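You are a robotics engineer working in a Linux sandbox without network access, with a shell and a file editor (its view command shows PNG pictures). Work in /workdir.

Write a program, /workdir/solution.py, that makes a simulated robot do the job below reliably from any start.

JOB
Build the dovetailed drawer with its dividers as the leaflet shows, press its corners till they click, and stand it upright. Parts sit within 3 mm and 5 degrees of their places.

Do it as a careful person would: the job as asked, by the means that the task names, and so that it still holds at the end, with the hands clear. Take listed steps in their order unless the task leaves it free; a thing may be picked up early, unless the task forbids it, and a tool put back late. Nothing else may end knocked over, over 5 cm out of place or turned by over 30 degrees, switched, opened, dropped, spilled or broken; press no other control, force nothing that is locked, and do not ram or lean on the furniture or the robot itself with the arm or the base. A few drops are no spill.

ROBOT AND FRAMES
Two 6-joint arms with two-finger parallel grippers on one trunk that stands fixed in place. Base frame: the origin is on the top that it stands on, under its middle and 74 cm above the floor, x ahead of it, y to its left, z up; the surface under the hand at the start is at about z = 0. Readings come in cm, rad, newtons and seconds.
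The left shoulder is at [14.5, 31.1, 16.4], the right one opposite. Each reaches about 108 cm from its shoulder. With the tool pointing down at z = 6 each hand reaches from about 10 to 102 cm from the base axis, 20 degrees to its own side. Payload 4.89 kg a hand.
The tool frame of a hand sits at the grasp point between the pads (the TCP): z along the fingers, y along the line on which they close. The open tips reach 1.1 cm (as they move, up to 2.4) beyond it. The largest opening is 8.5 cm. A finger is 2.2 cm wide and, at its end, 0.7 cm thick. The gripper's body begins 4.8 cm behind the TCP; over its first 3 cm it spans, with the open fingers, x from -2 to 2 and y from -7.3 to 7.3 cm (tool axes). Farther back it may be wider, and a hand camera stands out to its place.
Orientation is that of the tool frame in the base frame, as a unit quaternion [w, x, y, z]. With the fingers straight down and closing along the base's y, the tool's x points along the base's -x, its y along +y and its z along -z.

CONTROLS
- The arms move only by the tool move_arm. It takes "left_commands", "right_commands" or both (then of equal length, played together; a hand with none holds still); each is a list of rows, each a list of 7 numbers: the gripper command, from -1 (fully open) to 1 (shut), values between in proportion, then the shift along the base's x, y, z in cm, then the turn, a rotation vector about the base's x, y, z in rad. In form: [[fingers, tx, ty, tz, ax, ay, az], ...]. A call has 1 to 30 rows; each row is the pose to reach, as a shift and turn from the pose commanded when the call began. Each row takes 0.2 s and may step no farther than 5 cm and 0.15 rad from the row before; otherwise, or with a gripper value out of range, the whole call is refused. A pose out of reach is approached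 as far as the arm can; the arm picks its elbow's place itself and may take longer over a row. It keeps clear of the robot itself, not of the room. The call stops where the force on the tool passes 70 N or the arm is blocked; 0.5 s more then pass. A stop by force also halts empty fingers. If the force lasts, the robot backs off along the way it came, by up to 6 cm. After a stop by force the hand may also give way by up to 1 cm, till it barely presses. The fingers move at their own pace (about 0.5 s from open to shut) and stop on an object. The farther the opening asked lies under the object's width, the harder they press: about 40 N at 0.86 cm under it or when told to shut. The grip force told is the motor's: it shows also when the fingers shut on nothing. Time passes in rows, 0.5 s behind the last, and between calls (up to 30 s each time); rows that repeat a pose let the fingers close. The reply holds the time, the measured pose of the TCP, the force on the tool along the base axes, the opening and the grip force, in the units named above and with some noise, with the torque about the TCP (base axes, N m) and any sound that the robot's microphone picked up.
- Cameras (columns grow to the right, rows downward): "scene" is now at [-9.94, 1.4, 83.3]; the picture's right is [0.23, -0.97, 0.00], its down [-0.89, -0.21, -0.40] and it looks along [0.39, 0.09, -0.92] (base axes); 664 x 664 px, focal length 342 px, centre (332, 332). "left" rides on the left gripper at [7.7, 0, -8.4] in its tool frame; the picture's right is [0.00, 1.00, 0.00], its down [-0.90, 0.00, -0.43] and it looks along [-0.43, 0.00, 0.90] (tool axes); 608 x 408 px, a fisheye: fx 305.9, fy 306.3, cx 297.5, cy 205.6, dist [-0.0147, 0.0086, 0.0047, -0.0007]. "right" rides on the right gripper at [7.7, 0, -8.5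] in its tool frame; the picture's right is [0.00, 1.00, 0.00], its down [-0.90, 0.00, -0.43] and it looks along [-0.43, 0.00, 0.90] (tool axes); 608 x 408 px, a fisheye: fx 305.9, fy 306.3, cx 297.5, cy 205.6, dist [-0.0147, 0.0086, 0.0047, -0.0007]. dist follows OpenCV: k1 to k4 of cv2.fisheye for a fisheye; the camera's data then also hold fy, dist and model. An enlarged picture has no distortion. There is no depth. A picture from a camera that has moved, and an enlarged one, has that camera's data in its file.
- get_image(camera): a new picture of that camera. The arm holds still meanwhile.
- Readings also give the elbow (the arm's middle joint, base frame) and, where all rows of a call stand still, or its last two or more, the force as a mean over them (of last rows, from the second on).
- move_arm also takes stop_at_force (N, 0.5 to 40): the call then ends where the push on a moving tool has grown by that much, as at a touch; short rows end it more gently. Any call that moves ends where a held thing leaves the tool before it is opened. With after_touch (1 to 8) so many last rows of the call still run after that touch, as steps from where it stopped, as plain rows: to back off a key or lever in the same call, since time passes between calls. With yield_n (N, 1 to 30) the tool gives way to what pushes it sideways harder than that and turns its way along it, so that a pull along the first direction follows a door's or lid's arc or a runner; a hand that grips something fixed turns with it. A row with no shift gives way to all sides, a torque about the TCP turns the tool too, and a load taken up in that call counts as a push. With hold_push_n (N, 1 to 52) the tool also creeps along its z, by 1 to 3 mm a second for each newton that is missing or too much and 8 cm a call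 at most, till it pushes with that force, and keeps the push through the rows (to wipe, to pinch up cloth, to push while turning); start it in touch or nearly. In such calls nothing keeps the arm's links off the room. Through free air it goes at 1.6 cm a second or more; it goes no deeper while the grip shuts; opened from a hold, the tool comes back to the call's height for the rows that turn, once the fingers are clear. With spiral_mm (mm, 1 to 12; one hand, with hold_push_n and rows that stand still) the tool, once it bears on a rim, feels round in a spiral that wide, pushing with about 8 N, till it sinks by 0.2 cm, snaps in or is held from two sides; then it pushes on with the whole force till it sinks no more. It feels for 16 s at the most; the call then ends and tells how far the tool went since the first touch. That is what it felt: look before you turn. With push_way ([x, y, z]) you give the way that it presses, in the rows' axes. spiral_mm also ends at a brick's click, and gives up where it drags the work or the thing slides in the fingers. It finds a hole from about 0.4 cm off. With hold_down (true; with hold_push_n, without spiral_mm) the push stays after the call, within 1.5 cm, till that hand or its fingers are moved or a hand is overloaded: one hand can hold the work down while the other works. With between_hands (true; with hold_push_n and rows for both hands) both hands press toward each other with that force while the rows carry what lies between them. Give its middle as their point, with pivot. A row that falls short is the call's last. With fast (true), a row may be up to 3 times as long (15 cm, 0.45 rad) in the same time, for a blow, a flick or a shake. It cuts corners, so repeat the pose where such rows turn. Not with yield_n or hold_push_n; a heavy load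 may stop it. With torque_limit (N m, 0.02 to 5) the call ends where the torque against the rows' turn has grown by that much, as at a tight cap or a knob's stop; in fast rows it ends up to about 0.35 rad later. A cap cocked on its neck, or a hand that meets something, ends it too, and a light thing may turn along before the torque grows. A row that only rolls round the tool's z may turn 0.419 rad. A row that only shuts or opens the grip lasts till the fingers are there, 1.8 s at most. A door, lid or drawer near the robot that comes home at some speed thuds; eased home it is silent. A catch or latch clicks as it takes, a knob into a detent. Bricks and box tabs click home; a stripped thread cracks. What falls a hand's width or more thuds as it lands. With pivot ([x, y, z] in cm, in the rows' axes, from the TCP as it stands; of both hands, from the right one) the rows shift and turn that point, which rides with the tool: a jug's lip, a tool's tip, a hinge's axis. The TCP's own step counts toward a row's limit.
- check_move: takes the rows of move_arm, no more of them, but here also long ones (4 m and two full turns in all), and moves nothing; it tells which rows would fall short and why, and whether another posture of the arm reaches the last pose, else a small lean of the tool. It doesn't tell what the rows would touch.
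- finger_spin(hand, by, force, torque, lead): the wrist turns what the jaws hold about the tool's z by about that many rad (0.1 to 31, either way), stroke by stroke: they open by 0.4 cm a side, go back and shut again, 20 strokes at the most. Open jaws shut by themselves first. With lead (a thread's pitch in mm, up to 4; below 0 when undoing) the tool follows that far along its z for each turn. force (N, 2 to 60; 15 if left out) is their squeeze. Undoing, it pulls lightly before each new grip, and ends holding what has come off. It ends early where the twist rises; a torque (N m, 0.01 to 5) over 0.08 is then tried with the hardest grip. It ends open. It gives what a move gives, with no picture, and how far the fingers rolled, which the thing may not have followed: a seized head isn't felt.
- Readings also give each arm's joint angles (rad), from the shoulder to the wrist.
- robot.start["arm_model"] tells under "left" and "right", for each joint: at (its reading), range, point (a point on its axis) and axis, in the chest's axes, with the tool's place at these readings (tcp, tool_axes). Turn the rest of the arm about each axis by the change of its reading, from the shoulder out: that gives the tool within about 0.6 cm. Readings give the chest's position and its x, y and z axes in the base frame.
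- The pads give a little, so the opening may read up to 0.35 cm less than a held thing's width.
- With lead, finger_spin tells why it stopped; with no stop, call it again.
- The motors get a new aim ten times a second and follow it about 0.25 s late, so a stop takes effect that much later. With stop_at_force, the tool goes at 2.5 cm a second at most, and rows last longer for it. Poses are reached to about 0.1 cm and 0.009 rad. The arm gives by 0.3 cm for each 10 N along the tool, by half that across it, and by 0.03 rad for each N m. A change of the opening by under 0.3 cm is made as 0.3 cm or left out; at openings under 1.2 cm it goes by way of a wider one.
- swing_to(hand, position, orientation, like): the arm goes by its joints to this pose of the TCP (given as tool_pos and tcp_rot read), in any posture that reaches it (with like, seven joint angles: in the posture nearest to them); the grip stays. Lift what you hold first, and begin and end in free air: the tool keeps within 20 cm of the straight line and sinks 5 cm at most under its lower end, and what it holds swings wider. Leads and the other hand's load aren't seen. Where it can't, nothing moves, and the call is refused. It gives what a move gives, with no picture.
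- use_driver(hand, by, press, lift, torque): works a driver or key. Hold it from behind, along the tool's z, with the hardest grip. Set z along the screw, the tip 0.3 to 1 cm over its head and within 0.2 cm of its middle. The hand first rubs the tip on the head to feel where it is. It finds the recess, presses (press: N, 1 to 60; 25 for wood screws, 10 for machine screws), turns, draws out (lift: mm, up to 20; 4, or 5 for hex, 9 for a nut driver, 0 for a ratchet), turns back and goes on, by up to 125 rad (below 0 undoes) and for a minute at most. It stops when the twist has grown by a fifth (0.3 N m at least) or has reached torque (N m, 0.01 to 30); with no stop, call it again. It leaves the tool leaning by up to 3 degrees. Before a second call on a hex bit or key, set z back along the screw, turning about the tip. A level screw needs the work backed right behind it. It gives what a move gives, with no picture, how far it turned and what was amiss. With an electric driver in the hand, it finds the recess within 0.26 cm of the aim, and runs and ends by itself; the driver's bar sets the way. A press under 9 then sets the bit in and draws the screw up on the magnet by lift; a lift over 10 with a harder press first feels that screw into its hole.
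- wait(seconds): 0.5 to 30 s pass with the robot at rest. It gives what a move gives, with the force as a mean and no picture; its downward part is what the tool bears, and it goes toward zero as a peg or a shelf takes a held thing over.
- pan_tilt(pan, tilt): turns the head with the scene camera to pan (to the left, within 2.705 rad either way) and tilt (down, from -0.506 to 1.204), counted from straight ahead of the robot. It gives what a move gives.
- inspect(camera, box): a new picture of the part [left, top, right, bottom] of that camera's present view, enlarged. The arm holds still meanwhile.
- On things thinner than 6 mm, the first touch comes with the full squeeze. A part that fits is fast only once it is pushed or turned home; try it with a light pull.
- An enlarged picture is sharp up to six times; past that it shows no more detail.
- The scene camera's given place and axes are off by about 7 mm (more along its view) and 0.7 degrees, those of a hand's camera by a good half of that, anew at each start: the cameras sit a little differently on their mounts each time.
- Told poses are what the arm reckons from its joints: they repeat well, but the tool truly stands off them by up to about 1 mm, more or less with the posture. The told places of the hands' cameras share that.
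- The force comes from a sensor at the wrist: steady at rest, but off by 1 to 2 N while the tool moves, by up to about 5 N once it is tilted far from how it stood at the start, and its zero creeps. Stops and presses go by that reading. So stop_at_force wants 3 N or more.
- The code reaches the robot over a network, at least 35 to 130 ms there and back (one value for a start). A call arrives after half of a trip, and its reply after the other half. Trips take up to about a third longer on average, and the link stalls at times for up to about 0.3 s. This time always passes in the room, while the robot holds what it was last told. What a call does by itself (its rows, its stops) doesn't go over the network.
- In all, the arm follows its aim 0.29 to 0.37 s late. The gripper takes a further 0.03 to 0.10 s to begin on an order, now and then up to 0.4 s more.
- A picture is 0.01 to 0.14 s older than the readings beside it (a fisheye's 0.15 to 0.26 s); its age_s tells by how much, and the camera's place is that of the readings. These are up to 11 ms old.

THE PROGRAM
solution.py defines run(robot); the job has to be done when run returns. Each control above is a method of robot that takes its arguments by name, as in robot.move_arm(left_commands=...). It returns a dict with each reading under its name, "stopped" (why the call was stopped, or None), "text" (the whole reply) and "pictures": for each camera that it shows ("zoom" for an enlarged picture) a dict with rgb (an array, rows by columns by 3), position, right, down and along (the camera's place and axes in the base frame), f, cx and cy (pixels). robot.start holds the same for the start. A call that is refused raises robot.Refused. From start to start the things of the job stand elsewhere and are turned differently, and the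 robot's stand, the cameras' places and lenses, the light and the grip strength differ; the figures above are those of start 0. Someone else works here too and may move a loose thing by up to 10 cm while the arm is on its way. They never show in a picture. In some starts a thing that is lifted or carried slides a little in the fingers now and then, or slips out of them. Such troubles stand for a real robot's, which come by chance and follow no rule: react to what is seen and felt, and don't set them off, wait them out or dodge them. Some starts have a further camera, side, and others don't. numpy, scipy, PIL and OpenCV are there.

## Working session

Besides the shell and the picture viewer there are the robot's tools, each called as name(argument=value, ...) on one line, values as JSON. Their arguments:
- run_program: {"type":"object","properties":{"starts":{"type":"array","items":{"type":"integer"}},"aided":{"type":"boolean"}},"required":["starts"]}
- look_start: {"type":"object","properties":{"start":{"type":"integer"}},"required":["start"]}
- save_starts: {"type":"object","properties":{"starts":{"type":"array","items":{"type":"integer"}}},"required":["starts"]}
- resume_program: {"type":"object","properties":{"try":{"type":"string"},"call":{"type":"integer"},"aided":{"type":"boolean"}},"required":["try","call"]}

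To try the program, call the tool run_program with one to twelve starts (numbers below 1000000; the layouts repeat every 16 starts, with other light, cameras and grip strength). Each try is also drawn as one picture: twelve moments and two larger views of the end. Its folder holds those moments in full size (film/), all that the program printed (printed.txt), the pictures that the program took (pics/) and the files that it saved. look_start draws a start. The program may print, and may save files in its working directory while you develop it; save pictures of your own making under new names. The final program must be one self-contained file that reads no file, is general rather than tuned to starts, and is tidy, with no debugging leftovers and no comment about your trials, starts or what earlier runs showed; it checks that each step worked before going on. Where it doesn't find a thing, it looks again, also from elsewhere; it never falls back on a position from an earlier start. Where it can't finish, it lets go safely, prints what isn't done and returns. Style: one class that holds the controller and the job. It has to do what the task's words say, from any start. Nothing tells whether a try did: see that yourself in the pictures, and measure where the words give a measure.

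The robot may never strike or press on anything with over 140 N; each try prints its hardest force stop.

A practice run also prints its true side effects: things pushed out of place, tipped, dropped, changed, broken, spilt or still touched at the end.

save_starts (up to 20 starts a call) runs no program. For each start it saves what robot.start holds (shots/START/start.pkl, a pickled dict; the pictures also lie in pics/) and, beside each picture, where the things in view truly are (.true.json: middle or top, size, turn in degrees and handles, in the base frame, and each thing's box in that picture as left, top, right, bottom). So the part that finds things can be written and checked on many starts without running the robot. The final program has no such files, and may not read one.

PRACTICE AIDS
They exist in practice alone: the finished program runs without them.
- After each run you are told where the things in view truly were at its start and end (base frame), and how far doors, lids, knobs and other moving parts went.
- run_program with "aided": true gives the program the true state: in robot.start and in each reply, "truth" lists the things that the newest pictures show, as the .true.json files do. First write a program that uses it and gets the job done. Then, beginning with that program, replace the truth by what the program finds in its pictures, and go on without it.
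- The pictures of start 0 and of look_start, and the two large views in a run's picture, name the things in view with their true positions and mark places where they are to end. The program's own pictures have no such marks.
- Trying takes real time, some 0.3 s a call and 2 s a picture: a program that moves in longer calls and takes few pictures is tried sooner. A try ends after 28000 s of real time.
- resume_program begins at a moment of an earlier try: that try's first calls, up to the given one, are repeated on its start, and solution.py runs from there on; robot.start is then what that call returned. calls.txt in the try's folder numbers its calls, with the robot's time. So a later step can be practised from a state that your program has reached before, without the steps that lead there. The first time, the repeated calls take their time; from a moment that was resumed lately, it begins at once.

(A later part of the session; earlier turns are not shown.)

```bash
cd /workdir; cat src/a_geo.py
```

```text
import functools
import itertools
from types import SimpleNamespace as Record

import cv2
import numpy as np
from scipy import fft
from scipy.spatial import ConvexHull, KDTree
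from scipy.spatial.transform import Rotation

# ---------------------------------------------------------------- rigid motions (cm, rad)

X, Y, Z = np.eye(3)
E, SAME = np.eye(6), np.eye(4)


def pose(place=(0, 0, 0), axes=None):
    matrix = np.eye(4)
    matrix[:3, 3] = place
    if axes is not None:
        matrix[:3, :3] = axes
    return matrix


def shift(x=0.0, y=0.0, z=0.0):
    return pose((x, y, z))


def turn(vector, about=(0, 0, 0)):
    """Rotation by a rotation vector about a point."""
    axes = Rotation.from_rotvec(vector).as_matrix()
    return pose(np.asarray(about) - axes @ about, axes)


def spin(axis, degrees, about=(0, 0, 0)):
    return turn(np.asarray(axis) * np.radians(degrees), about)


def inverse(matrix):
    return pose(-matrix[:3, :3].T @ matrix[:3, 3], matrix[:3, :3].T)


def apply(matrix, points):
    return np.asarray(points, float) @ matrix[:3, :3].T + matrix[:3, 3]


def difference(start, end, point=(0, 0, 0)):
    """Shift of a body's point and turn of the body (base axes) from one pose to another."""
    angle = Rotation.from_matrix(end[:3, :3] @ start[:3, :3].T).as_rotvec()
    return np.r_[apply(end, point) - apply(start, point), angle]


def moved(matrix, step, point=(0, 0, 0)):
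    """The pose after such a shift and turn."""
    return pose(step[:3]) @ turn(step[3:], apply(matrix, point)) @ matrix


def unit(vectors):
    return vectors / np.linalg.norm(vectors, axis=-1, keepdims=True)


def heading(vector):
    return np.degrees(np.arctan2(vector[1], vector[0]))


# ---------------------------------------------------------------- solids


def block(xs, ys, zs):
    return np.array(list(itertools.product(xs, ys, zs)), float)


def bulk(pieces):
    """A union of convex pieces, each given by its corners."""
    faces = [np.unique(ConvexHull(corners).equations.round(6), axis=0) for corners in pieces]
    most = max(map(len, faces))
    corners = np.vstack(pieces)
    low, high = corners.min(0), corners.max(0)
    return Record(planes=np.array([np.vstack([f, np.repeat(f[:1], most - len(f), 0)]) for f in faces]),
                  middle=(low + high) / 2, box=block(*zip(low, high)))


def centre(body):
    return apply(body.pose, body.shape.middle)


def corners(body):
    return apply(body.pose, body.shape.box)


def distance(shape, points):
    """How far points (in the shape's frame) are outside it; an underestimate off its corners."""
    return (shape.planes[..., :3] @ points.T + shape.planes[..., 3:]).max(1).min(0)


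def as_balls(points):
    return np.c_[points, np.zeros(len(points))]


def gap(balls, others):
    """For each ball (centre and radius), its gap to the nearest of the others."""
    return (np.linalg.norm(balls[:, None, :3] - others[:, :3], axis=2) - others[:, 3]).min(1) - balls[:, 3]


def clearance(balls, body):
    if hasattr(body, "balls"):
        return gap(balls, body.balls)
    return distance(body.shape, apply(inverse(body.pose), balls[:, :3])) - balls[:, 3]


def plank(shape):
    """The frame and half size of the box round a board: x along its length, y across its width."""
    low, high = shape.points.min(0), shape.points.max(0)
    order = np.argsort(low - high)
    x, y, _ = np.eye(3)[order]
    return pose((low + high) / 2, np.c_[x, y, np.cross(x, y)]), (high - low)[order] / 2


def twins(shape):
    """The turns of a board, in its own frame, that leave its outline about as it is."""
    frame = plank(shape)[0]
    return [SAME] + [frame @ spin(axis, 180) @ inverse(frame) for axis in (X, Y, Z)]


def solid(pieces, rounded=(), outline=False, spacing=0.5):
    """A bulk with samples along its true edges, to be found in pictures; its rounded pieces have no edges."""
    shape, segments = bulk(pieces), []
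    shape.planes = bulk(pieces + list(rounded)).planes
    for corners in pieces:
        hull = ConvexHull(corners)
        for i, (triangle, others) in enumerate(zip(hull.simplices, hull.neighbors)):
            for k, j in enumerate(others):
                if j > i and hull.equations[i, :3] @ hull.equations[j, :3] < 0.999:
                    segments.append(corners[np.delete(triangle, k)])
    samples = []
    for a, b in segments:
        length = np.linalg.norm(b - a)
        count = max(2, int(round(length / spacing))) if length > 0.3 else 0
        samples += [np.r_[a + (b - a) * (i + 0.5) / count, (b - a) / length, length / count / 2]
                    for i in range(count)]
    samples = np.array(samples)
    across = unit(np.cross(samples[:, 3:6], [0.53, 0.61, 0.59]))
    filled = np.zeros(len(samples))
    for angle in (np.arange(72) + 0.3) * np.pi / 36:
        probe = samples[:, :3] + 0.01 * (np.cos(angle) * across + np.sin(angle) * np.cross(samples[:, 3:6], across))
        filled += distance(shape, probe) < 1e-5
    samples = samples[(abs(filled - 36) > 1) & (filled < 68)]
    samples = samples[np.unique(samples[:, :3].round(2), axis=0, return_index=True)[1]]
    shape.points, shape.tangents, shape.reach = samples[:, :3], samples[:, 3:6], samples[:, 6]
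    shape.outline = np.full(len(samples), outline)
    return shape


def hidden(body, points, eye):
    """Which points a body, be it a solid or a set of balls, hides from the eye."""
    if len(points) > 600:
        return np.concatenate([hidden(body, half, eye) for half in np.array_split(points, 2)])
    if hasattr(body, "balls"):
        rays, centres = points - eye, body.balls[:, :3] - eye
        along = np.clip(centres @ rays.T / (rays ** 2).sum(1), 0, 1)
        return (np.linalg.norm(along[..., None] * rays - centres[:, None], axis=2) < body.balls[:, 3:]).any(0)
    back = inverse(body.pose)
    points, eye = apply(back, points), apply(back, eye)
    normals, offsets = body.shape.planes[..., :3], body.shape.planes[..., 3:] + 0.004
    start, slope = normals @ points.T + offsets, normals @ (eye - points).T
    with np.errstate(divide="ignore", invalid="ignore"):
        crossing = -start / slope
    enter = np.where(slope < 0, crossing, 0).max(1)
    leave = np.where(slope >= 0, crossing, 1).min(1)
    return (np.maximum(enter, 0) < np.minimum(leave, 1)).any(0)


# ---------------------------------------------------------------- pictures


def project(view, points):
    local = apply(inverse(view.pose), points)
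    return local[..., :2] / np.maximum(local[..., 2:], 1e-3) * view.f + view.centre


def sample(image, pixels):
    flat = pixels.reshape(len(pixels), -1, 2).astype(np.float32)
    values = cv2.remap(image, flat[..., 0], flat[..., 1], cv2.INTER_LINEAR, borderMode=cv2.BORDER_REPLICATE)
    return values.reshape(pixels.shape[:-1] + image.shape[2:])


def visible_edges(view, body, scenery):
    """The edge samples of a body that the view shows: place, pixel, pixel normal, pixel half length."""
    shape = body.shape
    points = apply(body.pose, shape.points)
    pixels = project(view, points)
    ends = project(view, points + shape.tangents @ body.pose[:3, :3].T * shape.reach[:, None]) - pixels
    reach = np.linalg.norm(ends, axis=1)
    depth = apply(inverse(view.pose), points)[:, 2]
    keep = (depth > 3) & (reach > 1) & (pixels > 6).all(1) & (pixels < np.array(view.image.shape[1::-1]) - 7).all(1)
    if shape.outline.any():
        sight = shape.points - apply(inverse(body.pose), view.pose[:3, 3])
        keep &= ~shape.outline | (distance(shape, shape.points + 0.05 * unit(sight)) > 0)
    for other in [body] + [b for b in scenery if b is not body] + view.screens:
        index = np.flatnonzero(keep)
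        keep[index] = ~hidden(other, points[index], view.pose[:3, 3])
    normals = ends[keep][:, ::-1] * [1, -1] / reach[keep, None]
    return Record(points=points[keep], pixels=pixels[keep], normals=normals, reach=reach[keep],
                  scale=view.f / depth[keep], index=np.flatnonzero(keep), kind=abs(shape.tangents[keep]).argmax(1))


def balance(kinds):
    """Weights that keep a part's many long edges from drowning its few cross edges."""
    return 1 / np.sqrt(np.bincount(kinds)[kinds] + 10)


def edge_profiles(view, edges, span):
    """Colour contrast across each edge sample, for pixel offsets from -span to span."""
    offsets = np.arange(-span - 1, span + 2)
    along = edges.normals[:, ::-1] * [-1, 1] * np.minimum(edges.reach, 14)[:, None] * 0.85
    grid = (edges.pixels[:, None, None] + offsets[:, None, None] * edges.normals[:, None, None]
            + np.linspace(-1, 1, 11)[:, None] * along[:, None, None])
    colours = sample(view.image, grid).mean(2)
    return np.linalg.norm(colours[:, 2:] - colours[:, :-2], axis=2)


def match_edges(view, edges, radius):
    """Offset (px) and trust of the picture edge that best answers each sample within the radius (cm)."""
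    window = np.maximum(radius * edges.scale, 2.0)[:, None]
    span = int(min(window.max(), 40)) + 4
    contrast = edge_profiles(view, edges, span)
    offsets = np.arange(-span + 1, span)
    left, middle, right = contrast[:, :-2], contrast[:, 1:-1], contrast[:, 2:]
    peaks = (middle >= left) & (middle > right) & (abs(offsets) <= window + 0.5)
    merit = peaks * np.sqrt(middle) * np.exp(-(offsets / window) ** 2)
    rows, best = np.arange(len(merit)), merit.argmax(1)
    left, middle, right = left[rows, best], middle[rows, best], right[rows, best]
    found = offsets[best] + 0.5 * (left - right) / np.minimum(left - 2 * middle + right, -1e-6)
    floor = np.percentile(contrast, 25, axis=1)
    strength = np.maximum(middle - floor - view.grain, 0) * (merit[rows, best] > 0)
    return np.clip(found, -span, span), strength ** 2 / (strength ** 2 + (3 * view.grain) ** 2)


def lonely(edge_sets):
    """Trust in each sample: low where another edge runs close beside it and blurs into it."""
    pixels, normals, reach = (np.concatenate([getattr(e, k) for e in edge_sets]) for k in ("pixels", "normals", "reach"))
    near = KDTree(pixels).query(pixels, list(range(1, 13)))[1].clip(0, len(pixels) - 1)
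    across = abs(np.einsum("ijk,ik->ij", pixels[near] - pixels[:, None], normals))
    along = abs(np.einsum("ijk,ik->ij", pixels[near] - pixels[:, None], normals[:, ::-1] * [-1, 1]))
    parallel = abs(np.einsum("ijk,ik->ij", normals[near], normals)) > 0.9
    close = ((across > 0.7) & (across < 4.5) & (along < reach[near] + 1) & parallel).any(1)
    return np.split(np.where(close, 0.08, 1.0), np.cumsum([len(edges.reach) for edges in edge_sets])[:-1])


def fit(views, bodies, scenery=(), radii=(0.2, 0.12, 0.07, 0.05), mounts=()):
    """Moves the bodies (and the cameras, within their own doubt) till their edges lie on the pictures' edges.

    Bodies, stances and mounts each have a pose and a doubt: the spread of shift and turn, in their own axes,
    about where they are on entry.  Each body is left with the share of its edges that were found."""
    stances = list({id(v.stance): v.stance for v in views}.values())
    unknowns = list(bodies) + stances + list(mounts)
    slot = {id(u): slice(6 * i, 6 * i + 6) for i, u in enumerate(unknowns)}
    pivots = [b.shape.middle for b in bodies] + [np.zeros(3)] * (len(unknowns) - len(bodies))
    priors = [getattr(u, "told", u.pose) for u in unknowns]
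    everything = list(bodies) + list(scenery)

    def levers(points, gradient, pivot):
        return np.hstack([gradient, np.cross(points - pivot, gradient)])

    for radius in radii:
        rows, errors, trusts, spreads, owners = [], [], [], [], []
        for view in views:
            view.pose = view.stance.pose @ view.mount.pose
            sets = [visible_edges(view, body, everything) for body in bodies]
            for number, (body, edges, clear) in enumerate(zip(bodies, sets, lonely(sets))):
                if len(edges.points) == 0:
                    continue
                found, trust = match_edges(view, edges, radius)
                slant = np.einsum("ij,ij->i", edges.normals, edges.pixels - view.centre) / view.f
                gradient = np.c_[edges.normals, -slant] @ view.pose[:3, :3].T * edges.scale[:, None]
                row = np.zeros((len(found), 6 * len(unknowns)))
                row[:, slot[id(body)]] = levers(edges.points, gradient, centre(body))
                row[:, slot[id(view.stance)]] = -levers(edges.points, gradient, view.stance.pose[:3, 3])
                if id(view.mount) in slot:
                    local = levers(edges.points, gradient, view.pose[:3, 3]).reshape(-1, 2, 3)
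                    row[:, slot[id(view.mount)]] = -(local @ view.stance.pose[:3, :3]).reshape(-1, 6)
                rows.append(row)
                errors.append(found)
                trusts.append(np.c_[trust, clear])
                spreads.append(np.c_[np.hypot(0.6, 0.012 * edges.scale), np.hypot(0.5, 0.3 * radius * edges.scale)])
                owners.append(np.c_[np.full(len(found), number), edges.kind])
        if not rows:
            for body in bodies:
                body.share, body.seen = 0.0, 0
            return
        rows, errors, trusts, spreads, owners = map(np.concatenate, (rows, errors, trusts, spreads, owners))
        belief, pull = np.zeros((rows.shape[1],) * 2), np.zeros(rows.shape[1])
        for unknown, pivot, prior in zip(unknowns, pivots, priors):
            axes = np.kron(np.eye(2), prior[:3, :3])
            k = slot[id(unknown)]
            belief[k, k] = axes @ np.diag(np.asarray(unknown.doubt, float) ** -2) @ axes.T
            pull[k] = belief[k, k] @ difference(unknown.pose, prior, pivot)
        step = np.zeros(rows.shape[1])
        for loose in (3, 2, 1, 1, 1):
            inlier = 1 / (1 + ((errors - rows @ step) / (loose * spreads[:, 1])) ** 2) ** 2
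            weighted = rows.T * (trusts.prod(1) * inlier / spreads[:, 0] ** 2)
            information = weighted @ rows + belief
            step = np.linalg.solve(information, weighted @ errors + pull)
        for unknown, pivot in zip(unknowns, pivots):
            unknown.pose = moved(unknown.pose, step[slot[id(unknown)]], pivot)
    for view in views:
        view.pose = view.stance.pose @ view.mount.pose
    good = (abs(errors - rows @ step) < 2 * spreads[:, 1]) * trusts[:, 0]
    spread = np.sqrt(np.diag(np.linalg.inv(information)))
    for number, body in enumerate(bodies):
        mine = owners[:, 0] == number
        body.seen = int(mine.sum())
        body.share = float(np.average(good[mine], weights=balance(owners[mine, 1]))) if body.seen else 0.0
        body.spread = spread[slot[id(body)]]


def refit(views, body, scenery, radii, slide=0.5, mounts=()):
    """Fits a body that rests on the table: it may slide and turn there, but hardly rise or tilt."""
    upright = abs(body.pose[2, :3]) > 0.7
    body.told = body.pose
    body.doubt = np.r_[np.where(upright, 0.02, slide), np.where(upright, slide / 10, 0.015 if body.stand else 0.004)]
    fit(views, [body], scenery, radii, mounts)


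def edge_maps(view, sigma):
    """How clearly each pixel shows an edge, at this blur; a map for each of twelve directions, one below the other."""
< truncated lines 327-334 >
...igned /= aligned + 12
        view.maps[octave] = np.vstack(np.uint8(128.5 + 127 * (aligned - aligned.mean(0))))
    return view.maps[octave]


def search(views, body, steps, scenery=(), blur=0.1, samples=250):
    """Moves a body by the one of the steps (shift and turn, base axes) that lays its edges on the most contrast."""
    score, middle = np.zeros(len(steps)), centre(body)
    turns = Rotation.from_rotvec(steps[:, 3:]).as_matrix()
    for view in views:
        edges = visible_edges(view, body, scenery)
        if len(edges.points) == 0:
            continue
        pick = slice(None, None, len(edges.points) // samples + 1)
        maps, size = edge_maps(view, 0.5 * blur * np.median(edges.scale)), np.array(view.mask.shape[::-1])
        rows = np.round(np.angle(edges.normals[pick] @ [1, 1j]) * 12 / np.pi) % 12 * size[1]
        weights = balance(edges.kind)[pick] * pick.step
        lens = np.c_[np.eye(3, 2) * view.f, np.r_[view.centre, 1]] @ view.pose[:3, :3].T
        motions = lens @ np.dstack([turns, middle + steps[:, :3] - view.pose[:3, 3]])
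        points = np.c_[edges.points[pick] - middle, np.ones(len(rows))].T.astype(np.float32)
        for k in range(0, len(steps), 2000):
            x, y, depth = (motions[k:k + 2000].astype(np.float32) @ points).transpose(1, 0, 2)
            x, y = (x / depth.clip(1)).clip(0, size[0] - 1), (y / depth.clip(1)).clip(0, size[1] - 1) + rows
            score[k:k + 2000] += (cv2.remap(maps, np.float32(x), np.float32(y), cv2.INTER_LINEAR) - 128.0) @ weights
    body.pose = moved(body.pose, steps[score.argmax()], body.shape.middle)
    return score.max()


def framed(view, points):
    """Which points lie in the picture with no arm before them."""
    pixels = project(view, points)
    inside = (pixels > 6).all(1) & (pixels < np.array(view.image.shape[1::-1]) - 7).all(1)
    for screen in view.screens:
        inside[inside] = ~hidden(screen, points[inside], view.pose[:3, 3])
    return inside


def masked(view, known):
    """The view without what it shows of the known bodies."""
    mask = view.mask.copy()
    for body in known:
        outline = project(view, apply(body.pose, body.shape.points))
        cv2.fillConvexPoly(mask, cv2.convexHull(outline.clip(-3000, 3000).astype(np.int32)), 0)
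    return Record(**{**vars(view), "mask": cv2.erode(mask, np.ones((9, 9))), "maps": {}})


def unexplained(view, known, ruddy):
    """The view without the edges of the known bodies, and only where it is so much redder than on the whole."""
    red = cv2.medianBlur(np.log((view.image[..., 0] + 4) / (view.image[..., 1] + 4)), 5)
    mask = view.mask * cv2.dilate(np.uint8(red > np.median(red) + ruddy), np.ones((9, 9)))
    for body in known:
        edges = visible_edges(view, body, known)
        half = edges.normals[:, ::-1] * [-1, 1] * edges.reach[:, None]
        cv2.polylines(mask, np.stack([edges.pixels - half, edges.pixels + half], 1).round().astype(np.int32), False, 0, 7)
    return Record(**{**vars(view), "mask": mask, "maps": {}})


def sighted(view, height):
    """The point at this height in the middle of the picture."""
    eye = view.pose[:3, 3]
    sight = view.pose[:3, :3] @ np.r_[np.divide(view.mask.shape[::-1], 2) - view.centre, view.f]
    return eye + sight * (height - eye[2]) / sight[2]


def table_grid(view, height, size, pitch):
    xs, ys = sighted(view, 0)[:2, None] + (np.arange(size) - size // 2) * pitch
    return np.stack(np.meshgrid(xs, ys, height, indexing="ij"), -1)[:, :, 0]


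def scan(view, body):
    """Likely places and turns (score, middle, yaw) of a low body: its level edges are correlated with those of
    the picture as laid out flat at their height."""
    size, pitch = 256, 0.28
    shape, middle = body.shape, centre(body)
    points, tangents = apply(body.pose, shape.points), shape.tangents @ body.pose[:3, :3].T
    level = (abs(tangents[:, 2]) < 0.1) & ~hidden(body, points, middle + 45 * Z)
    places = (points - middle) @ [1, 1j, 0]
    weights = (tangents @ [1, 1j, 0]) ** 2 * shape.reach * balance(abs(shape.tangents).argmax(1))
    layers, guesses, grid = [], [], table_grid(view, middle[2], size, pitch)
    for height in np.unique(points[level, 2].round()):
        layer = level & (points[:, 2].round() == height)
        pixels = project(view, table_grid(view, points[layer, 2].mean(), size, pitch))
        plan = cv2.GaussianBlur(sample(view.image, pixels), (0, 0), 0.8)
        field = -((cv2.Sobel(plan, cv2.CV_32F, 0, 1) + 1j * cv2.Sobel(plan, cv2.CV_32F, 1, 0)) ** 2).sum(2)
        field *= sample(view.mask, pixels) / (abs(field) + 30 * np.sqrt(abs(field)) + 1)
        layers.append((layer, fft.fft2(field.astype(np.complex64))))
    for yaw in range(0, 360, 3):
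        twist, product = np.exp(1j * np.radians(yaw)), 0
        for layer, spectrum in layers:
            cells, template = places[layer] * twist / pitch, np.zeros((size, size), np.complex64)
            np.add.at(template, (cells.real.round().astype(int), cells.imag.round().astype(int)),
                      weights[layer] * twist ** 2)
            product = product + spectrum * fft.fft2(template).conj()
        score = fft.ifft2(product).real.copy()
        for _ in range(2):
            i, j = np.unravel_index(score.argmax(), score.shape)
            guesses.append((score[i, j], grid[i, j], yaw))
            cv2.circle(score, (int(j), int(i)), 9, 0, -1)
    return guesses


def sweep(view, body):
    """Likely places and turns (score, middle, yaw) of a tall body, whose looks change from place to place."""
    middle, steps, guesses = centre(body), lattice((E[0], 7.8, 0.6), (E[1], 7.8, 0.6)), []
    for dx, dy, yaw in itertools.product((-15, 0, 15), (-15, 0, 15), range(0, 360, 6)):
        probe = Record(shape=body.shape, pose=slid(body, sighted(view, middle[2]) + (dx, dy, 0), yaw))
        guesses.append((search([view], probe, steps, blur=0.6, samples=120), centre(probe), yaw))
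    return guesses


def slid(body, middle, yaw):
    """The body's pose with its middle moved there and turned by so many degrees about the upright."""
    return pose(middle - centre(body)) @ spin(Z, yaw, centre(body)) @ body.pose


def candidates(views, body, known, count=12):
    """The likeliest distinct poses of a body in any of the views, each with its view."""
    finder = sweep if corners(body)[:, 2].max() > 8 else scan
    guesses = [(*guess, view) for view in views for guess in finder(masked(view, known), body)]
    chosen = []
    for _, middle, yaw, view in sorted(guesses, key=lambda guess: -guess[0]):
        if len(chosen) < count and all(view is not seen or np.linalg.norm(middle - other) > 2.5
                                       or np.cos(np.radians(yaw - angle)) < 0.9 for other, angle, seen in chosen):
            chosen.append((middle, yaw, view))
    return [(slid(body, middle, yaw), view) for middle, yaw, view in chosen]


def line_support(view, ends):
    """How clearly the view shows an edge between each pair of pixels."""
    size = np.array(view.mask.shape[::-1])
    rows = np.round(np.angle((ends[:, 1] - ends[:, 0]) @ [1j, -1]) * 12 / np.pi) % 12 * size[1]
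    pixels = np.linspace(ends[:, 0], ends[:, 1], 24, axis=1).clip(0, size - 1)
    return sample(edge_maps(view, 1.4), pixels + rows[:, None, None] * [0, 1]).mean(1) - 128


def strokes(view):
    """The boldest straight edges in a view, each as the rays to its two ends."""
    red, green, _ = np.moveaxis(view.image * (110 / view.image.mean()), 2, 0)
    detector = cv2.createLineSegmentDetector(scale=0.6)
    found = [detector.detect(np.uint8(layer.clip(0, 255)))[0] for layer in (1.2 * green, 3 * (red - green) + 40)]
    ends = np.vstack([lines for lines in found if lines is not None] + [np.eye(1, 4)[None]]).reshape(-1, 2, 2)
    ends = ends[np.argsort(-line_support(view, ends) * np.linalg.norm(ends[:, 1] - ends[:, 0], axis=1))[:50]]
    return np.dstack([ends - view.centre, np.full(ends.shape[:2], view.f)]) @ view.pose[:3, :3].T


def rods(views, length, known):
    """Distinct lines in space of this length, each by its two ends, that show as an edge in all the views."""
    rays, pieces = [strokes(view) for view in views], []
    for i, j in itertools.permutations(range(len(views)), 2):
        eye, normals = views[i].pose[:3, 3], unit(np.cross(rays[j][:, 0], rays[j][:, 1]))
        depths = normals @ (views[j].pose[:3, 3] - eye) / (rays[i] @ normals.T + 1e-9)
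        pieces += list((eye + depths[..., None] * rays[i][:, :, None]).swapaxes(1, 2).reshape(-1, 2, 3))
    pieces = np.reshape([(a, b) for a, b in pieces if np.linalg.norm(b - a) < length + 3
                         and -0.4 < min(a[2], b[2]) and max(a[2], b[2]) < 23], (-1, 2, 3))
    if len(pieces) == 0:
        return []
    reach = length * unit(pieces[:, 1:] - pieces[:, :1])
    lines = np.array([pieces.mean(1, keepdims=True) + reach * [[k / 10 - 0.5], [k / 10 + 0.5]] for k in range(-4, 5)])
    support = np.sqrt(np.clip([[line_support(view, project(view, ends)) for ends in lines] for view in views], 0, None))
    support, chosen = support.sum(0) * (lines[..., 2] > -0.6).all(2), []
    for rod in lines[support.argmax(0), np.arange(len(pieces))][np.argsort(-support.max(0))[:500]]:
        if (all(np.linalg.norm(np.cross(rod - a, unit(b - a)), axis=1).max() > 0.8 for a, b in chosen)
                and all(clearance(as_balls(rod), body).max() > 0.4 for body in known)):
            chosen.append(rod)
    return chosen[:24]


def planks(views, half, known):
    """The likeliest poses of a box of this half size, longest along its x, however it lies among the known bodies."""
    shape, dice, guesses = solid([block(*zip(-half, half))]), np.random.default_rng(0), []
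    for rod in rods(views, 2 * half[0], known):
        way, middle, trials = unit(rod[1] - rod[0]), rod.mean(0), []
        across = unit(np.cross(way, [0.01, 0.02, 1]))
        for roll, side in itertools.product(range(0, 360, 30), (-1, 1)):
            box = Record(shape=shape, pose=pose(middle, np.c_[way, across, np.cross(way, across)])
                         @ spin(X, roll) @ shift(0, half[1], side * half[2]))
            steps = lattice((np.r_[way, 0, 0, 0], 4, 0.4), (np.r_[np.cross(way, centre(box) - middle), way], 0.24, 0.08))
            box.support = search(views, box, steps, blur=0.25) if corners(box)[:, 2].min() > -2 else -np.inf
            trials.append(box)
        guesses += boldest(trials, 1)
    guesses = boldest(guesses, 10)
    for box, scale in itertools.product(guesses, (1, 0.5)):
        steps = dice.normal(0, [[0.4, 0.2, 0.2], [0.1, 0.02, 0.02]], (1500, 2, 3)) @ box.pose[:3, :3].T
        box.support = search(views, box, scale * steps.reshape(-1, 6), known, 0.25 * scale)
    return [box.pose for box in boldest(guesses, 5)]


def boldest(guesses, count):
    return sorted(guesses, key=lambda guess: -guess.support)[:count]


def green_sheet(view):
    """The outline on the table around the large green patches in the view; None if there are none."""
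    grid = table_grid(view, 0.2, 200, 0.4)
    pixels = project(view, grid)
    red, green, blue = np.moveaxis(sample(view.image, pixels), 2, 0)
    patches = np.uint8((green > 1.2 * red) & (green > 1.03 * blue) & (sample(view.mask, pixels) > 0.5))
    count, labels, stats, _ = cv2.connectedComponentsWithStats(cv2.morphologyEx(patches, cv2.MORPH_OPEN, np.ones((5, 5))))
    large = [label for label in range(1, count) if stats[label, cv2.CC_STAT_AREA] > 300]
    return cv2.convexHull(np.float32(grid[np.isin(labels, large), :2]))[:, 0] if large else None


def unslide(views, body, tool, scenery, far):
    """Moves a held body within the plane of the pads to where the views show it."""
    x, y, z = tool[:3, :3].T

    def slide(probe, halves, pitches, blur):
        ways = np.r_[x, 0, 0, 0], np.r_[z, 0, 0, 0], np.r_[np.cross(y, centre(probe) - tool[:3, 3]), y]
        probe.support = search(views, probe, lattice(*zip(ways, halves, pitches)), scenery, blur)
        return probe

    tilts = [Record(shape=body.shape, pose=turn(tilt[:3], tool[:3, 3]) @ body.pose)
             for tilt in lattice((np.r_[y, 0, 0, 0], far / 3, 0.22))]
    body.pose = boldest([slide(tilt, (far, far, 0.1), (0.25, 0.25, 0.025), 0.3) for tilt in tilts], 1)[0].pose
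    slide(body, (0.5, 0.5, 0.05), (0.06, 0.06, 0.006), 0.08)


def lattice(*axes):
    """All sums of steps along the given (direction of six numbers, half range, pitch)."""
    steps = np.zeros((1, 6))
    for direction, half, pitch in axes:
        count = int(round(half / pitch))
        steps = (steps[:, None] + np.outer(np.arange(-count, count + 1) * pitch, direction)).reshape(-1, 6)
    return steps


def stance_doubt(spread):
    return [spread] * 3 + [spread / 35] * 3


def make_view(picture, mount, spread):
    """A picture with its camera, whose told place may be off by `spread` cm on top of the mount's error."""
    smooth = cv2.GaussianBlur(picture["rgb"].astype(np.float32), (0, 0), 0.8)
    band = cv2.blur(smooth, (9, 1))
    grain = np.percentile(np.linalg.norm(band[2:] - band[:-2], axis=2), 50)
    told, mask = camera_pose(picture), np.pad(np.ones(np.subtract(smooth.shape[:2], 6), np.float32), 3)
    return Record(image=smooth, stance=Record(pose=told, told=told, doubt=stance_doubt(spread)), mount=mount,
                  pose=told @ mount.pose, f=picture["f"], centre=np.array([picture["cx"], picture["cy"]]) - 0.5,
                  grain=max(1.5 * grain, 1.2), screens=[], mask=mask, maps={})


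def camera_pose(picture):
    axes = Rotation.from_matrix(np.c_[picture["right"], picture["down"], picture["along"]]).as_matrix()
    return pose(picture["position"], axes)


def union(members):
    """One solid out of several, each given with its pose."""
    most = max(shape.planes.shape[1] for shape, _ in members)
    planes = [np.pad(shape.planes @ inverse(place), ((0, 0), (0, most - shape.planes.shape[1]), (0, 0)), "edge")
              for shape, place in members]
    box = np.vstack([apply(place, shape.box) for shape, place in members])
    return Record(planes=np.vstack(planes), box=block(*zip(box.min(0), box.max(0))), middle=(box.min(0) + box.max(0)) / 2,
                  points=np.vstack([apply(place, shape.points) for shape, place in members]),
                  tangents=np.vstack([shape.tangents @ place[:3, :3].T for shape, place in members]),
                  reach=np.concatenate([shape.reach for shape, _ in members]),
                  outline=np.concatenate([shape.outline for shape, _ in members]))


def together(bodies):
    """One body out of several."""
    return Record(shape=union([(body.shape, body.pose) for body in bodies]), pose=SAME)


def lengthwise(body):
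    """The level direction in which a resting body is longest."""
    axis = body.pose[:3, (np.ptp(body.shape.box, axis=0) * (abs(body.pose[2, :3]) < 0.5)).argmax()]
    return unit(axis * [1, 1, 0])
```

```bash
cd /workdir; cat src/b_arm.py src/c_models.py
```

```text
# ---------------------------------------------------------------- the arms

HANDS = ("left", "right")
OTHER = {"left": "right", "right": "left"}
UPPER_ARM, FOREARM, WRIST_OFFSET, WRIST, HAND = 42.5, 39.2, 13.4, 10.0, 24.2
LINK_MARGIN, WRIST_MARGIN = 2.4, 1.2
SCOOP_OPENING = 5.0
DOWN = pose(axes=np.diag([-1.0, 1.0, -1.0]))


def tool_pose(place, yaw=0.0, lean=0.0):
    """Fingers down, then leaning by `lean` degrees towards the heading `yaw`; the camera is on the other side."""
    return pose(place) @ spin(Z, yaw) @ spin(Y, -lean) @ DOWN


def make_arm(start, hand):
    model = start["arm_model"][hand]
    chest = pose(start["chest position"], np.array(start["chest axes"]).T)
    return Record(base=apply(chest, model["point"][0]), side=1 if hand == "left" else -1,
                  limits=np.array(model["range"])[[0, 1, 3, 4, 5, 6]])


def joints_for(arm, tool):
    """The joint angles, elbow up, that put the tool at a pose; None if there are none."""
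    wrist = tool[:3, 3] - HAND * tool[:3, 2] - arm.base
    radius = np.hypot(*wrist[:2])
    if radius < WRIST_OFFSET + 1:
        return None
    azimuth = np.arctan2(wrist[1], wrist[0]) + arm.side * np.arcsin(WRIST_OFFSET / radius)
    out, across = np.array([[np.cos(azimuth), np.sin(azimuth), 0], [-np.sin(azimuth), np.cos(azimuth), 0]])
    link = np.cross(tool[:3, 2], across)
    link /= np.linalg.norm(link)
    ahead, up = (wrist - WRIST * link) @ np.c_[out, Z]
    cosine = (ahead ** 2 + up ** 2 - UPPER_ARM ** 2 - FOREARM ** 2) / (2 * UPPER_ARM * FOREARM)
    if abs(cosine) > 1:
        return None
    elbow = np.arccos(cosine)
    shoulder = np.arctan2(ahead, up) - np.arctan2(FOREARM * np.sin(elbow), UPPER_ARM + FOREARM * cosine)
    return np.array([-arm.side * azimuth, shoulder, elbow, shoulder + elbow + np.arctan2(link[2], link @ out),
                     np.arccos(-arm.side * tool[:3, 2] @ across),
                     arm.side * np.arctan2(-link @ tool[:3, 1], -link @ tool[:3, 0])])


def posture(arm, joints):
    """The tool's pose, and the corners of the arm's centre line from the base to the wrist."""
    azimuth, shoulder, elbow, pitch, tilt, roll = joints * [-arm.side, 1, 1, 1, 1, arm.side]
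    out, across = np.array([[np.cos(azimuth), np.sin(azimuth), 0], [-np.sin(azimuth), np.cos(azimuth), 0]])
    pitch -= shoulder + elbow
    link, offset = np.cos(pitch) * out + np.sin(pitch) * Z, -arm.side * WRIST_OFFSET * across
    corners = np.cumsum([arm.base, offset, UPPER_ARM * (np.sin(shoulder) * out + np.cos(shoulder) * Z), -offset,
                         FOREARM * (np.sin(shoulder + elbow) * out + np.cos(shoulder + elbow) * Z), offset, WRIST * link], 0)
    along = np.sin(tilt) * np.cross(across, link) - arm.side * np.cos(tilt) * across
    x = np.sin(roll) * np.cross(along, link) - np.cos(roll) * link
    return pose(corners[-1] + HAND * along, np.c_[x, np.cross(along, x), along]), corners


def tip_reach(opening):
    """How far the fingertips stand out beyond the TCP."""
    return np.sqrt(5.7 ** 2 - max(opening / 2 - 0.63, 0) ** 2) - 3.3


@functools.lru_cache(None)
def gripper(opening):
    tip, half = tip_reach(opening), opening / 2
    pieces = [block((-3.8, 3.8), (-4.3, 4.3), (-14.2, -6.3)), block((-2, 2), (-3.7, 3.7), (-6.3, -4.8))]
    for s in (-1, 1):
        root = block((-1.5, 1.5), (s * (half - 0.05), s * (half + 2.2)), [tip - 3.8])
        pieces += [np.vstack([root, block((-1.2, 1.2), (s * (half - 0.05), s * (half + 0.9)), [tip + 0.1])]),
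                   np.vstack([root, block((-2, 2), (s * 0.5, s * 6.5), [-6.5])])]
    return bulk(pieces)


def beads(start, end, radius, count=4):
    """Balls (centre and radius) along a line."""
    balls = np.full((count, 4), float(radius))
    balls[:, :3] = start + np.arange(count)[:, None] * np.subtract(end, start) / (count - 1)
    return balls


def finger_balls(opening):
    tip, half = tip_reach(opening), opening / 2
    return np.vstack([[(-0.6, s * (half + 0.35), tip - 0.55, 0.55), (0.6, s * (half + 0.35), tip - 0.55, 0.55),
                       (0, s * (half + 0.3), tip - 2, 1.1), (0, s * (half + 0.6), tip - 3.3, 1.2),
                       (0, s * (half + 0.8), tip - 4.8, 2), (0, s * (half / 2 + 2.8), -6, 2)] for s in (-1, 1)])


def hand_balls(tool, opening):
    """Balls that fill a hand, by its sections."""
    sections = dict(camera=beads((7.7, 0, -9.5), (4.5, 0, -11.5), 2.8, 2), palm=beads((0, 0, -9), (0, 0, -18), 4.3),
                    fingers=finger_balls(opening))
    return {name: np.c_[apply(tool, balls[:, :3]), balls[:, 3]] for name, balls in sections.items()}


def arm_balls(arm, joints, opening):
    """Balls that fill an arm, by its sections."""
    tool, c = posture(arm, joints)
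    lateral, link, along = (c[1] - c[0]) / WRIST_OFFSET, (c[6] - c[5]) / WRIST, tool[:3, 2]
    return Record(base=beads(c[0] - 14 * Z, c[0] + 2 * Z, 6, 5),
                  upper=np.vstack([beads(c[1] - 9.6 * lateral, c[1] + 2.4 * lateral, 6),
                                   beads(c[1] + 0.4 * lateral, c[2] + 0.4 * lateral, 5, 13)]),
                  forearm=np.vstack([beads(c[2], c[3] - 3 * lateral, 6.5, 3),
                                     beads(c[3], c[4] + 0.04 * (c[4] - c[3]), 4.5, 12)]),
                  wrist=np.vstack([beads(c[4] - 1.3 * lateral, c[5] - 0.7 * lateral, 4),
                                   beads(c[5] - link, c[6] + link, 4), beads(c[6] - 2 * along, c[6] + 6 * along, 4, 3)]),
                  **hand_balls(tool, opening))


POLE = np.vstack([beads((0, 0, 2), (0, 0, 7), 5, 2), beads((-3.7, 0, 10), (-15.7, 0, 70), 1.2, 25)])


def pinch(point, yaw, lean, width):
    """The tool pose whose fingertips, shut on this width, reach down to the point with their lower corners."""
    aside = 1.1 * np.clip(lean / 45, -1, 1)
    lift = (1.1 - abs(aside)) * abs(np.sin(np.radians(lean)))
    return shift(z=lift) @ tool_pose(point, yaw, lean) @ shift(x=-aside, z=-tip_reach(width))


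@functools.lru_cache(None)
def pinches(width, bite):
    """Pinches from above on a board that lies along x, each with its distance from the middle."""
    return [(pinch((offset, 0, -bite), yaw, lean, width), abs(offset))
            for yaw in (0, 180) for lean in range(-45, 46, 15) for offset in (0, 1.5, -1.5, 3, -3, 5, -5, 7, -7)]


def holds(part):
    """All the ways to pinch a board, in its own frame."""
    low, high = part.handle.points.min(0), part.handle.points.max(0)
    size = high - low
    for (along, across, up), sign in itertools.product(itertools.permutations(range(3)), (1, -1)):
        if size[along] > 15 and size[across] < 6:
            y, z = np.eye(3)[across], sign * np.eye(3)[up]
            face = pose((low + high + z * size) / 2, np.c_[np.cross(y, z), y, z])
            for tool, offset in pinches(size[across], min(part.bite, size[up] - 0.12)):
                yield Record(tool=face @ tool, offset=offset, up=z, width=size[across], opening=size[across] + part.slack)


def scooping(hinge, length, side):
    """Tool poses by which the pad on one side of the tool raises a plate's rim, and slides under it.
    The plate lies flat along the x of the frame `hinge`."""
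    pad = spin(Z, -90 * side) @ DOWN @ shift(y=-side * SCOOP_OPENING / 2, z=-tip_reach(SCOOP_OPENING))
    return [hinge @ spin(Y, -rise) @ shift(x=length) @ spin(Y, rise + lean) @ shift(z=-bite) @ pad
            for rise, lean, bite in ((0, 5, 0), (4, 5, 0), (9, 19, 0), (16, 33, 0.2), (24, 47, 1.2), (31, 50, 2.6))]


def squeezed(grip, shape):
    """A part's pose in the tool's frame once the pads have set it square and midway between them."""
    axis = abs(grip[1, :3]).argmax()
    grip = turn(np.cross(grip[:3, axis] * np.sign(grip[1, axis]), Y)) @ grip
    return shift(y=-apply(grip, (shape.points.min(0) + shape.points.max(0)) / 2)[1]) @ grip


def slack_doubt(grip):
    """How a held part may lie otherwise than thought, in its own axes: the pads leave it three ways."""
    closing = abs(grip[1, :3]) > 0.7
    return np.r_[np.where(closing, 0.08, 0.3), np.where(closing, 0.04, 0.008)]


def roomiest(options):
    """Of the options, each a cost, its gaps and a choice, the one whose least gap most outweighs its cost.
    Gives that gap and the choice, which is None if all are too tight."""
    best, result = -np.inf, (-np.inf, None)
    for cost, gaps, choice in sorted(options, key=lambda option: option[0]):
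        for spare in itertools.accumulate(gaps, min, initial=2.0):
            if spare < 0.2 or spare - cost <= best:
                break
        else:
            best, result = spare - cost, (spare, choice)
    return result


def between(start, goal, pace):
    """Evenly spaced poses after the start, up to the goal, no more than `pace` cm apart."""
    step = difference(start, goal)
    count = int(np.ceil(max(np.linalg.norm(step[:3]) / pace, np.linalg.norm(step[3:]) / 0.1) - 1e-6))
    return [moved(start, step * (i + 1) / count) for i in range(count)]


def swing(arm, start, goal):
    """Tool poses after the start, up to the goal, as the joints turn evenly."""
    probes = [posture(arm, joints)[0] for joints in np.linspace(start, goal, 5)]
    longest = max(max(np.linalg.norm(step[:3]) / 3.0, np.linalg.norm(step[3:]) / 0.11)
                  for step in map(difference, probes, probes[1:]))
    return [posture(arm, joints)[0] for joints in np.linspace(start, goal, int(4 * longest) + 2)[1:]]
# ---------------------------------------------------------------- the parts
# Drawer frame: x from front to back, y from its underside to its open top, z from its left side to its right.

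HEIGHT, WIDTH, INSIDE, THICK = 5.6, 18.9, 9.3, 1.0
GROOVE, GROOVE_DEPTH, PLAY = (0.94, 1.43), 0.42, 0.03
BOTTOM_Y = sum(GROOVE) / 2
WALLS = ("back", "front")
CLICKS = 3  # back, front and right side each click once as their corners come home
DADOS, DADO_WIDTH, SLOTS = (WIDTH / 2 - 2.89, WIDTH / 2 + 2.89), 0.67, (-3.2, 3.2)
FRONT = Record(way=-1, thick=1.4, flare=0.2, tails=((0.82, 2.32), (3.28, 4.78)))
BACK = Record(way=1, thick=1.0, flare=0.19, tails=((0.815, 4.585),))
TIPPING_GRASP = tool_pose((INSIDE + BACK.thick / 2, HEIGHT - 1.9, WIDTH / 2), -90, 45) @ shift(z=-tip_reach(BACK.thick))
FOOTPRINT = block(np.linspace(-INSIDE - 2.4, INSIDE + 1, 12), np.linspace(-WIDTH, HEIGHT, 12), [1])


def side_pieces(outer, inner):
    floor = inner + np.sign(outer - inner) * GROOVE_DEPTH
    xs = (PLAY - INSIDE, INSIDE - PLAY)
    pieces = [block(xs, (0, HEIGHT), (outer, floor)), block(xs, (0, GROOVE[0]), (floor, inner)),
              block(xs, (GROOVE[1], HEIGHT), (floor, inner))]
    for wall in (FRONT, BACK):
        for low, high in wall.tails:
            tip = block([wall.way * (INSIDE + wall.thick)], (low - wall.flare, high + wall.flare), (outer, inner))
            pieces.append(np.vstack([block([wall.way * xs[1]], (low, high), (outer, inner)), tip]))
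    return pieces


def wall_pieces(wall):
    def depth(*values):
        return [wall.way * (INSIDE + value) for value in values]

    zs = (THICK, WIDTH - THICK)
    pieces = [block(depth(GROOVE_DEPTH, wall.thick), (0, HEIGHT), zs), block(depth(0, GROOVE_DEPTH), (0, GROOVE[0]), zs)]
    cuts = [zs[0]] + [z + s * DADO_WIDTH / 2 for z in DADOS for s in (-1, 1)] + [zs[1]]
    pieces += [block(depth(0, GROOVE_DEPTH), (GROOVE[1], HEIGHT), cuts[i:i + 2]) for i in (0, 2, 4)]
    sockets = [(y + s * PLAY, y + s * (PLAY + wall.flare)) for tail in wall.tails for y, s in zip(tail, (-1, 1))]
    cuts = [(0, 0)] + sockets + [(HEIGHT, HEIGHT)]
    for low, high in zip(cuts[::2], cuts[1::2]):
        for root, tip, way in ((zs[0], 0, 1), (zs[1], WIDTH, -1)):
            pieces.append(np.vstack([block(depth(d), (low[k] + ease, high[k] - ease), levels)
                                     for ease, levels in ((0, (root, tip + way * 0.12)), (0.12, [tip]))
                                     for k, d in enumerate((ease, wall.thick - ease))]))
    return pieces


def knob_piece():
    angles = np.arange(8) * np.pi / 4
    return np.array([[-INSIDE - d, 2.95 + 0.95 * np.cos(a), WIDTH / 2 + 0.95 * np.sin(a)]
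                     for a in angles for d in (1.4, 3.0)])


def bottom_pieces():
    def plate(x, z, half):
        return block((-x, x), (BOTTOM_Y - half, BOTTOM_Y + half), (WIDTH / 2 - z, WIDTH / 2 + z))

    return [np.vstack([plate(8.85, 8.4, 0.2), plate(9.08, 8.4, 0.09), plate(9.05, 8.85, 0.08)]),
            np.vstack([plate(9.45, 7.0, 0.2), plate(9.26, 8.4, 0.2), plate(9.65, 7.38, 0.09), plate(9.46, 8.4, 0.09)])]


def divider_pieces(half, slots, solid_half):
    """Own frame: x along it, y across it, z up from its lower edge."""
    def bar(xs, low, high):
        return np.vstack([block(xs, (-0.3, 0.3), (low + 0.1 * (low == 0), high - 0.1 * (high == 3.8))),
                          block(xs, (-0.2, 0.2), (low, high))])

    cuts = [-half] + [x + s * 0.34 for x in slots for s in (-1, 1)] + [half]
    return [bar(cuts[i:i + 2], *(solid_half if i % 2 else (0, 3.8))) for i in range(5)]


def stand_pieces(half, top):
    """A holder for boards that stand along its x."""
    return [block((-7, 7), (-half, half), (0, 1))] + [block((s * 5, s * 6.6), (-half, half), (1, top)) for s in (-1, 1)]


def make_parts():
    """All things by name, each lying as it does in the kit.  To be fitted, a part is held across its own y.

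    sure: share of its edges that proves it is found; bite: how far the fingertips go over it at the most;
    slack: how much wider than it the fingers open; ruddy: how much redder than the table it is at the least;
    seats: its possible poses in the drawer; ready: height above the seat just before it engages;
    keys: points that have to meet; sights: good directions, in its own frame, to watch that from."""
    def sights(x, y, z):
        return unit(block((-x, x), (-y, y), [z]))

    def wall(kind, rounded, place, sure):
        x = kind.way * (INSIDE + kind.thick / 2)
        return Record(shape=solid(wall_pieces(kind), rounded), pose=place @ spin(Y, 90), sure=sure, slack=1.2,
                      keys=np.array([(x, HEIGHT / 2, 1), (x, HEIGHT / 2, 6)]), sights=sights(0, 0.9, 0.45))

    def divider(shape, y, seat):
        return Record(shape=shape, pose=shift(0, y, 1), sure=0.55, slack=1.8, ready=4.6,
                      seats=[seat, seat @ spin(Z, 180)], keys=block(shape.box[[0, -1], 0], [0], [0]),
                      sights=sights(0, 0.8, 0.6), stand="rack", ruddy=0.17)

    long = solid(divider_pieces(9.65, SLOTS, (0, 1.9)))
    short = solid(divider_pieces(8.4, np.subtract(DADOS, WIDTH / 2), (1.9, 3.8)))
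    along = shift(y=BOTTOM_Y + 0.2) @ spin(X, -90)
    across = shift(z=WIDTH / 2) @ along @ spin(Z, 90)
    parts = {
        "left side": Record(shape=solid(side_pieces(0, THICK)), pose=SAME, sure=0.78),
        "back": wall(BACK, [], shift(z=INSIDE + BACK.thick), 0.78),
        "front": wall(FRONT, [knob_piece()], shift(z=-INSIDE), 0.55),
        "bottom": Record(shape=solid(bottom_pieces(), outline=True), pose=shift(0, -BOTTOM_Y, 0.4), sure=0.5, bite=3,
                         slack=3.6, seats=[SAME, spin(Z, 180, (0, BOTTOM_Y, 0))], ready=17.9, stand="holder",
                         keys=block((-9.4, 9.4), [BOTTOM_Y], [1]), sights=sights(0.62, 0.28, 0.7)),
        "right side": Record(shape=solid(side_pieces(WIDTH, WIDTH - THICK)), pose=shift(z=THICK - WIDTH), sure=0.78,
                             keys=block((-10, 10), [HEIGHT / 2], [WIDTH - 0.5]), sights=sights(0, 0.94, 0.34)),
        "first long divider": divider(long, 5.7, shift(z=DADOS[0]) @ along),
        "second long divider": divider(long, 1.9, shift(z=DADOS[1]) @ along),
        "first short divider": divider(short, -1.9, shift(x=SLOTS[0]) @ across),
        "second short divider": divider(short, -5.7, shift(x=SLOTS[1]) @ across),
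        "rack": Record(shape=solid(stand_pieces(8, 2.8)), pose=SAME, sure=0.55, stand="rack"),
        "holder": Record(shape=solid(stand_pieces(4, 3.4)), pose=SAME, sure=0.45, stand="holder"),
        "leaflet": Record(shape=solid([np.vstack([block((-9.65, 9.65), (-21, 21), [0]), block([3.75], (-21, 21), [26.5])])],
                                      spacing=1), pose=SAME, sure=0.5)}
    usual = dict(stand=None, lost=True, fallen=False, ruddy=-1, bite=1.7, slack=1.6, seats=[SAME], ready=1.4)
    return {name: Record(**{**usual, "name": name, "handle": part.shape, **vars(part)}) for name, part in parts.items()}
```

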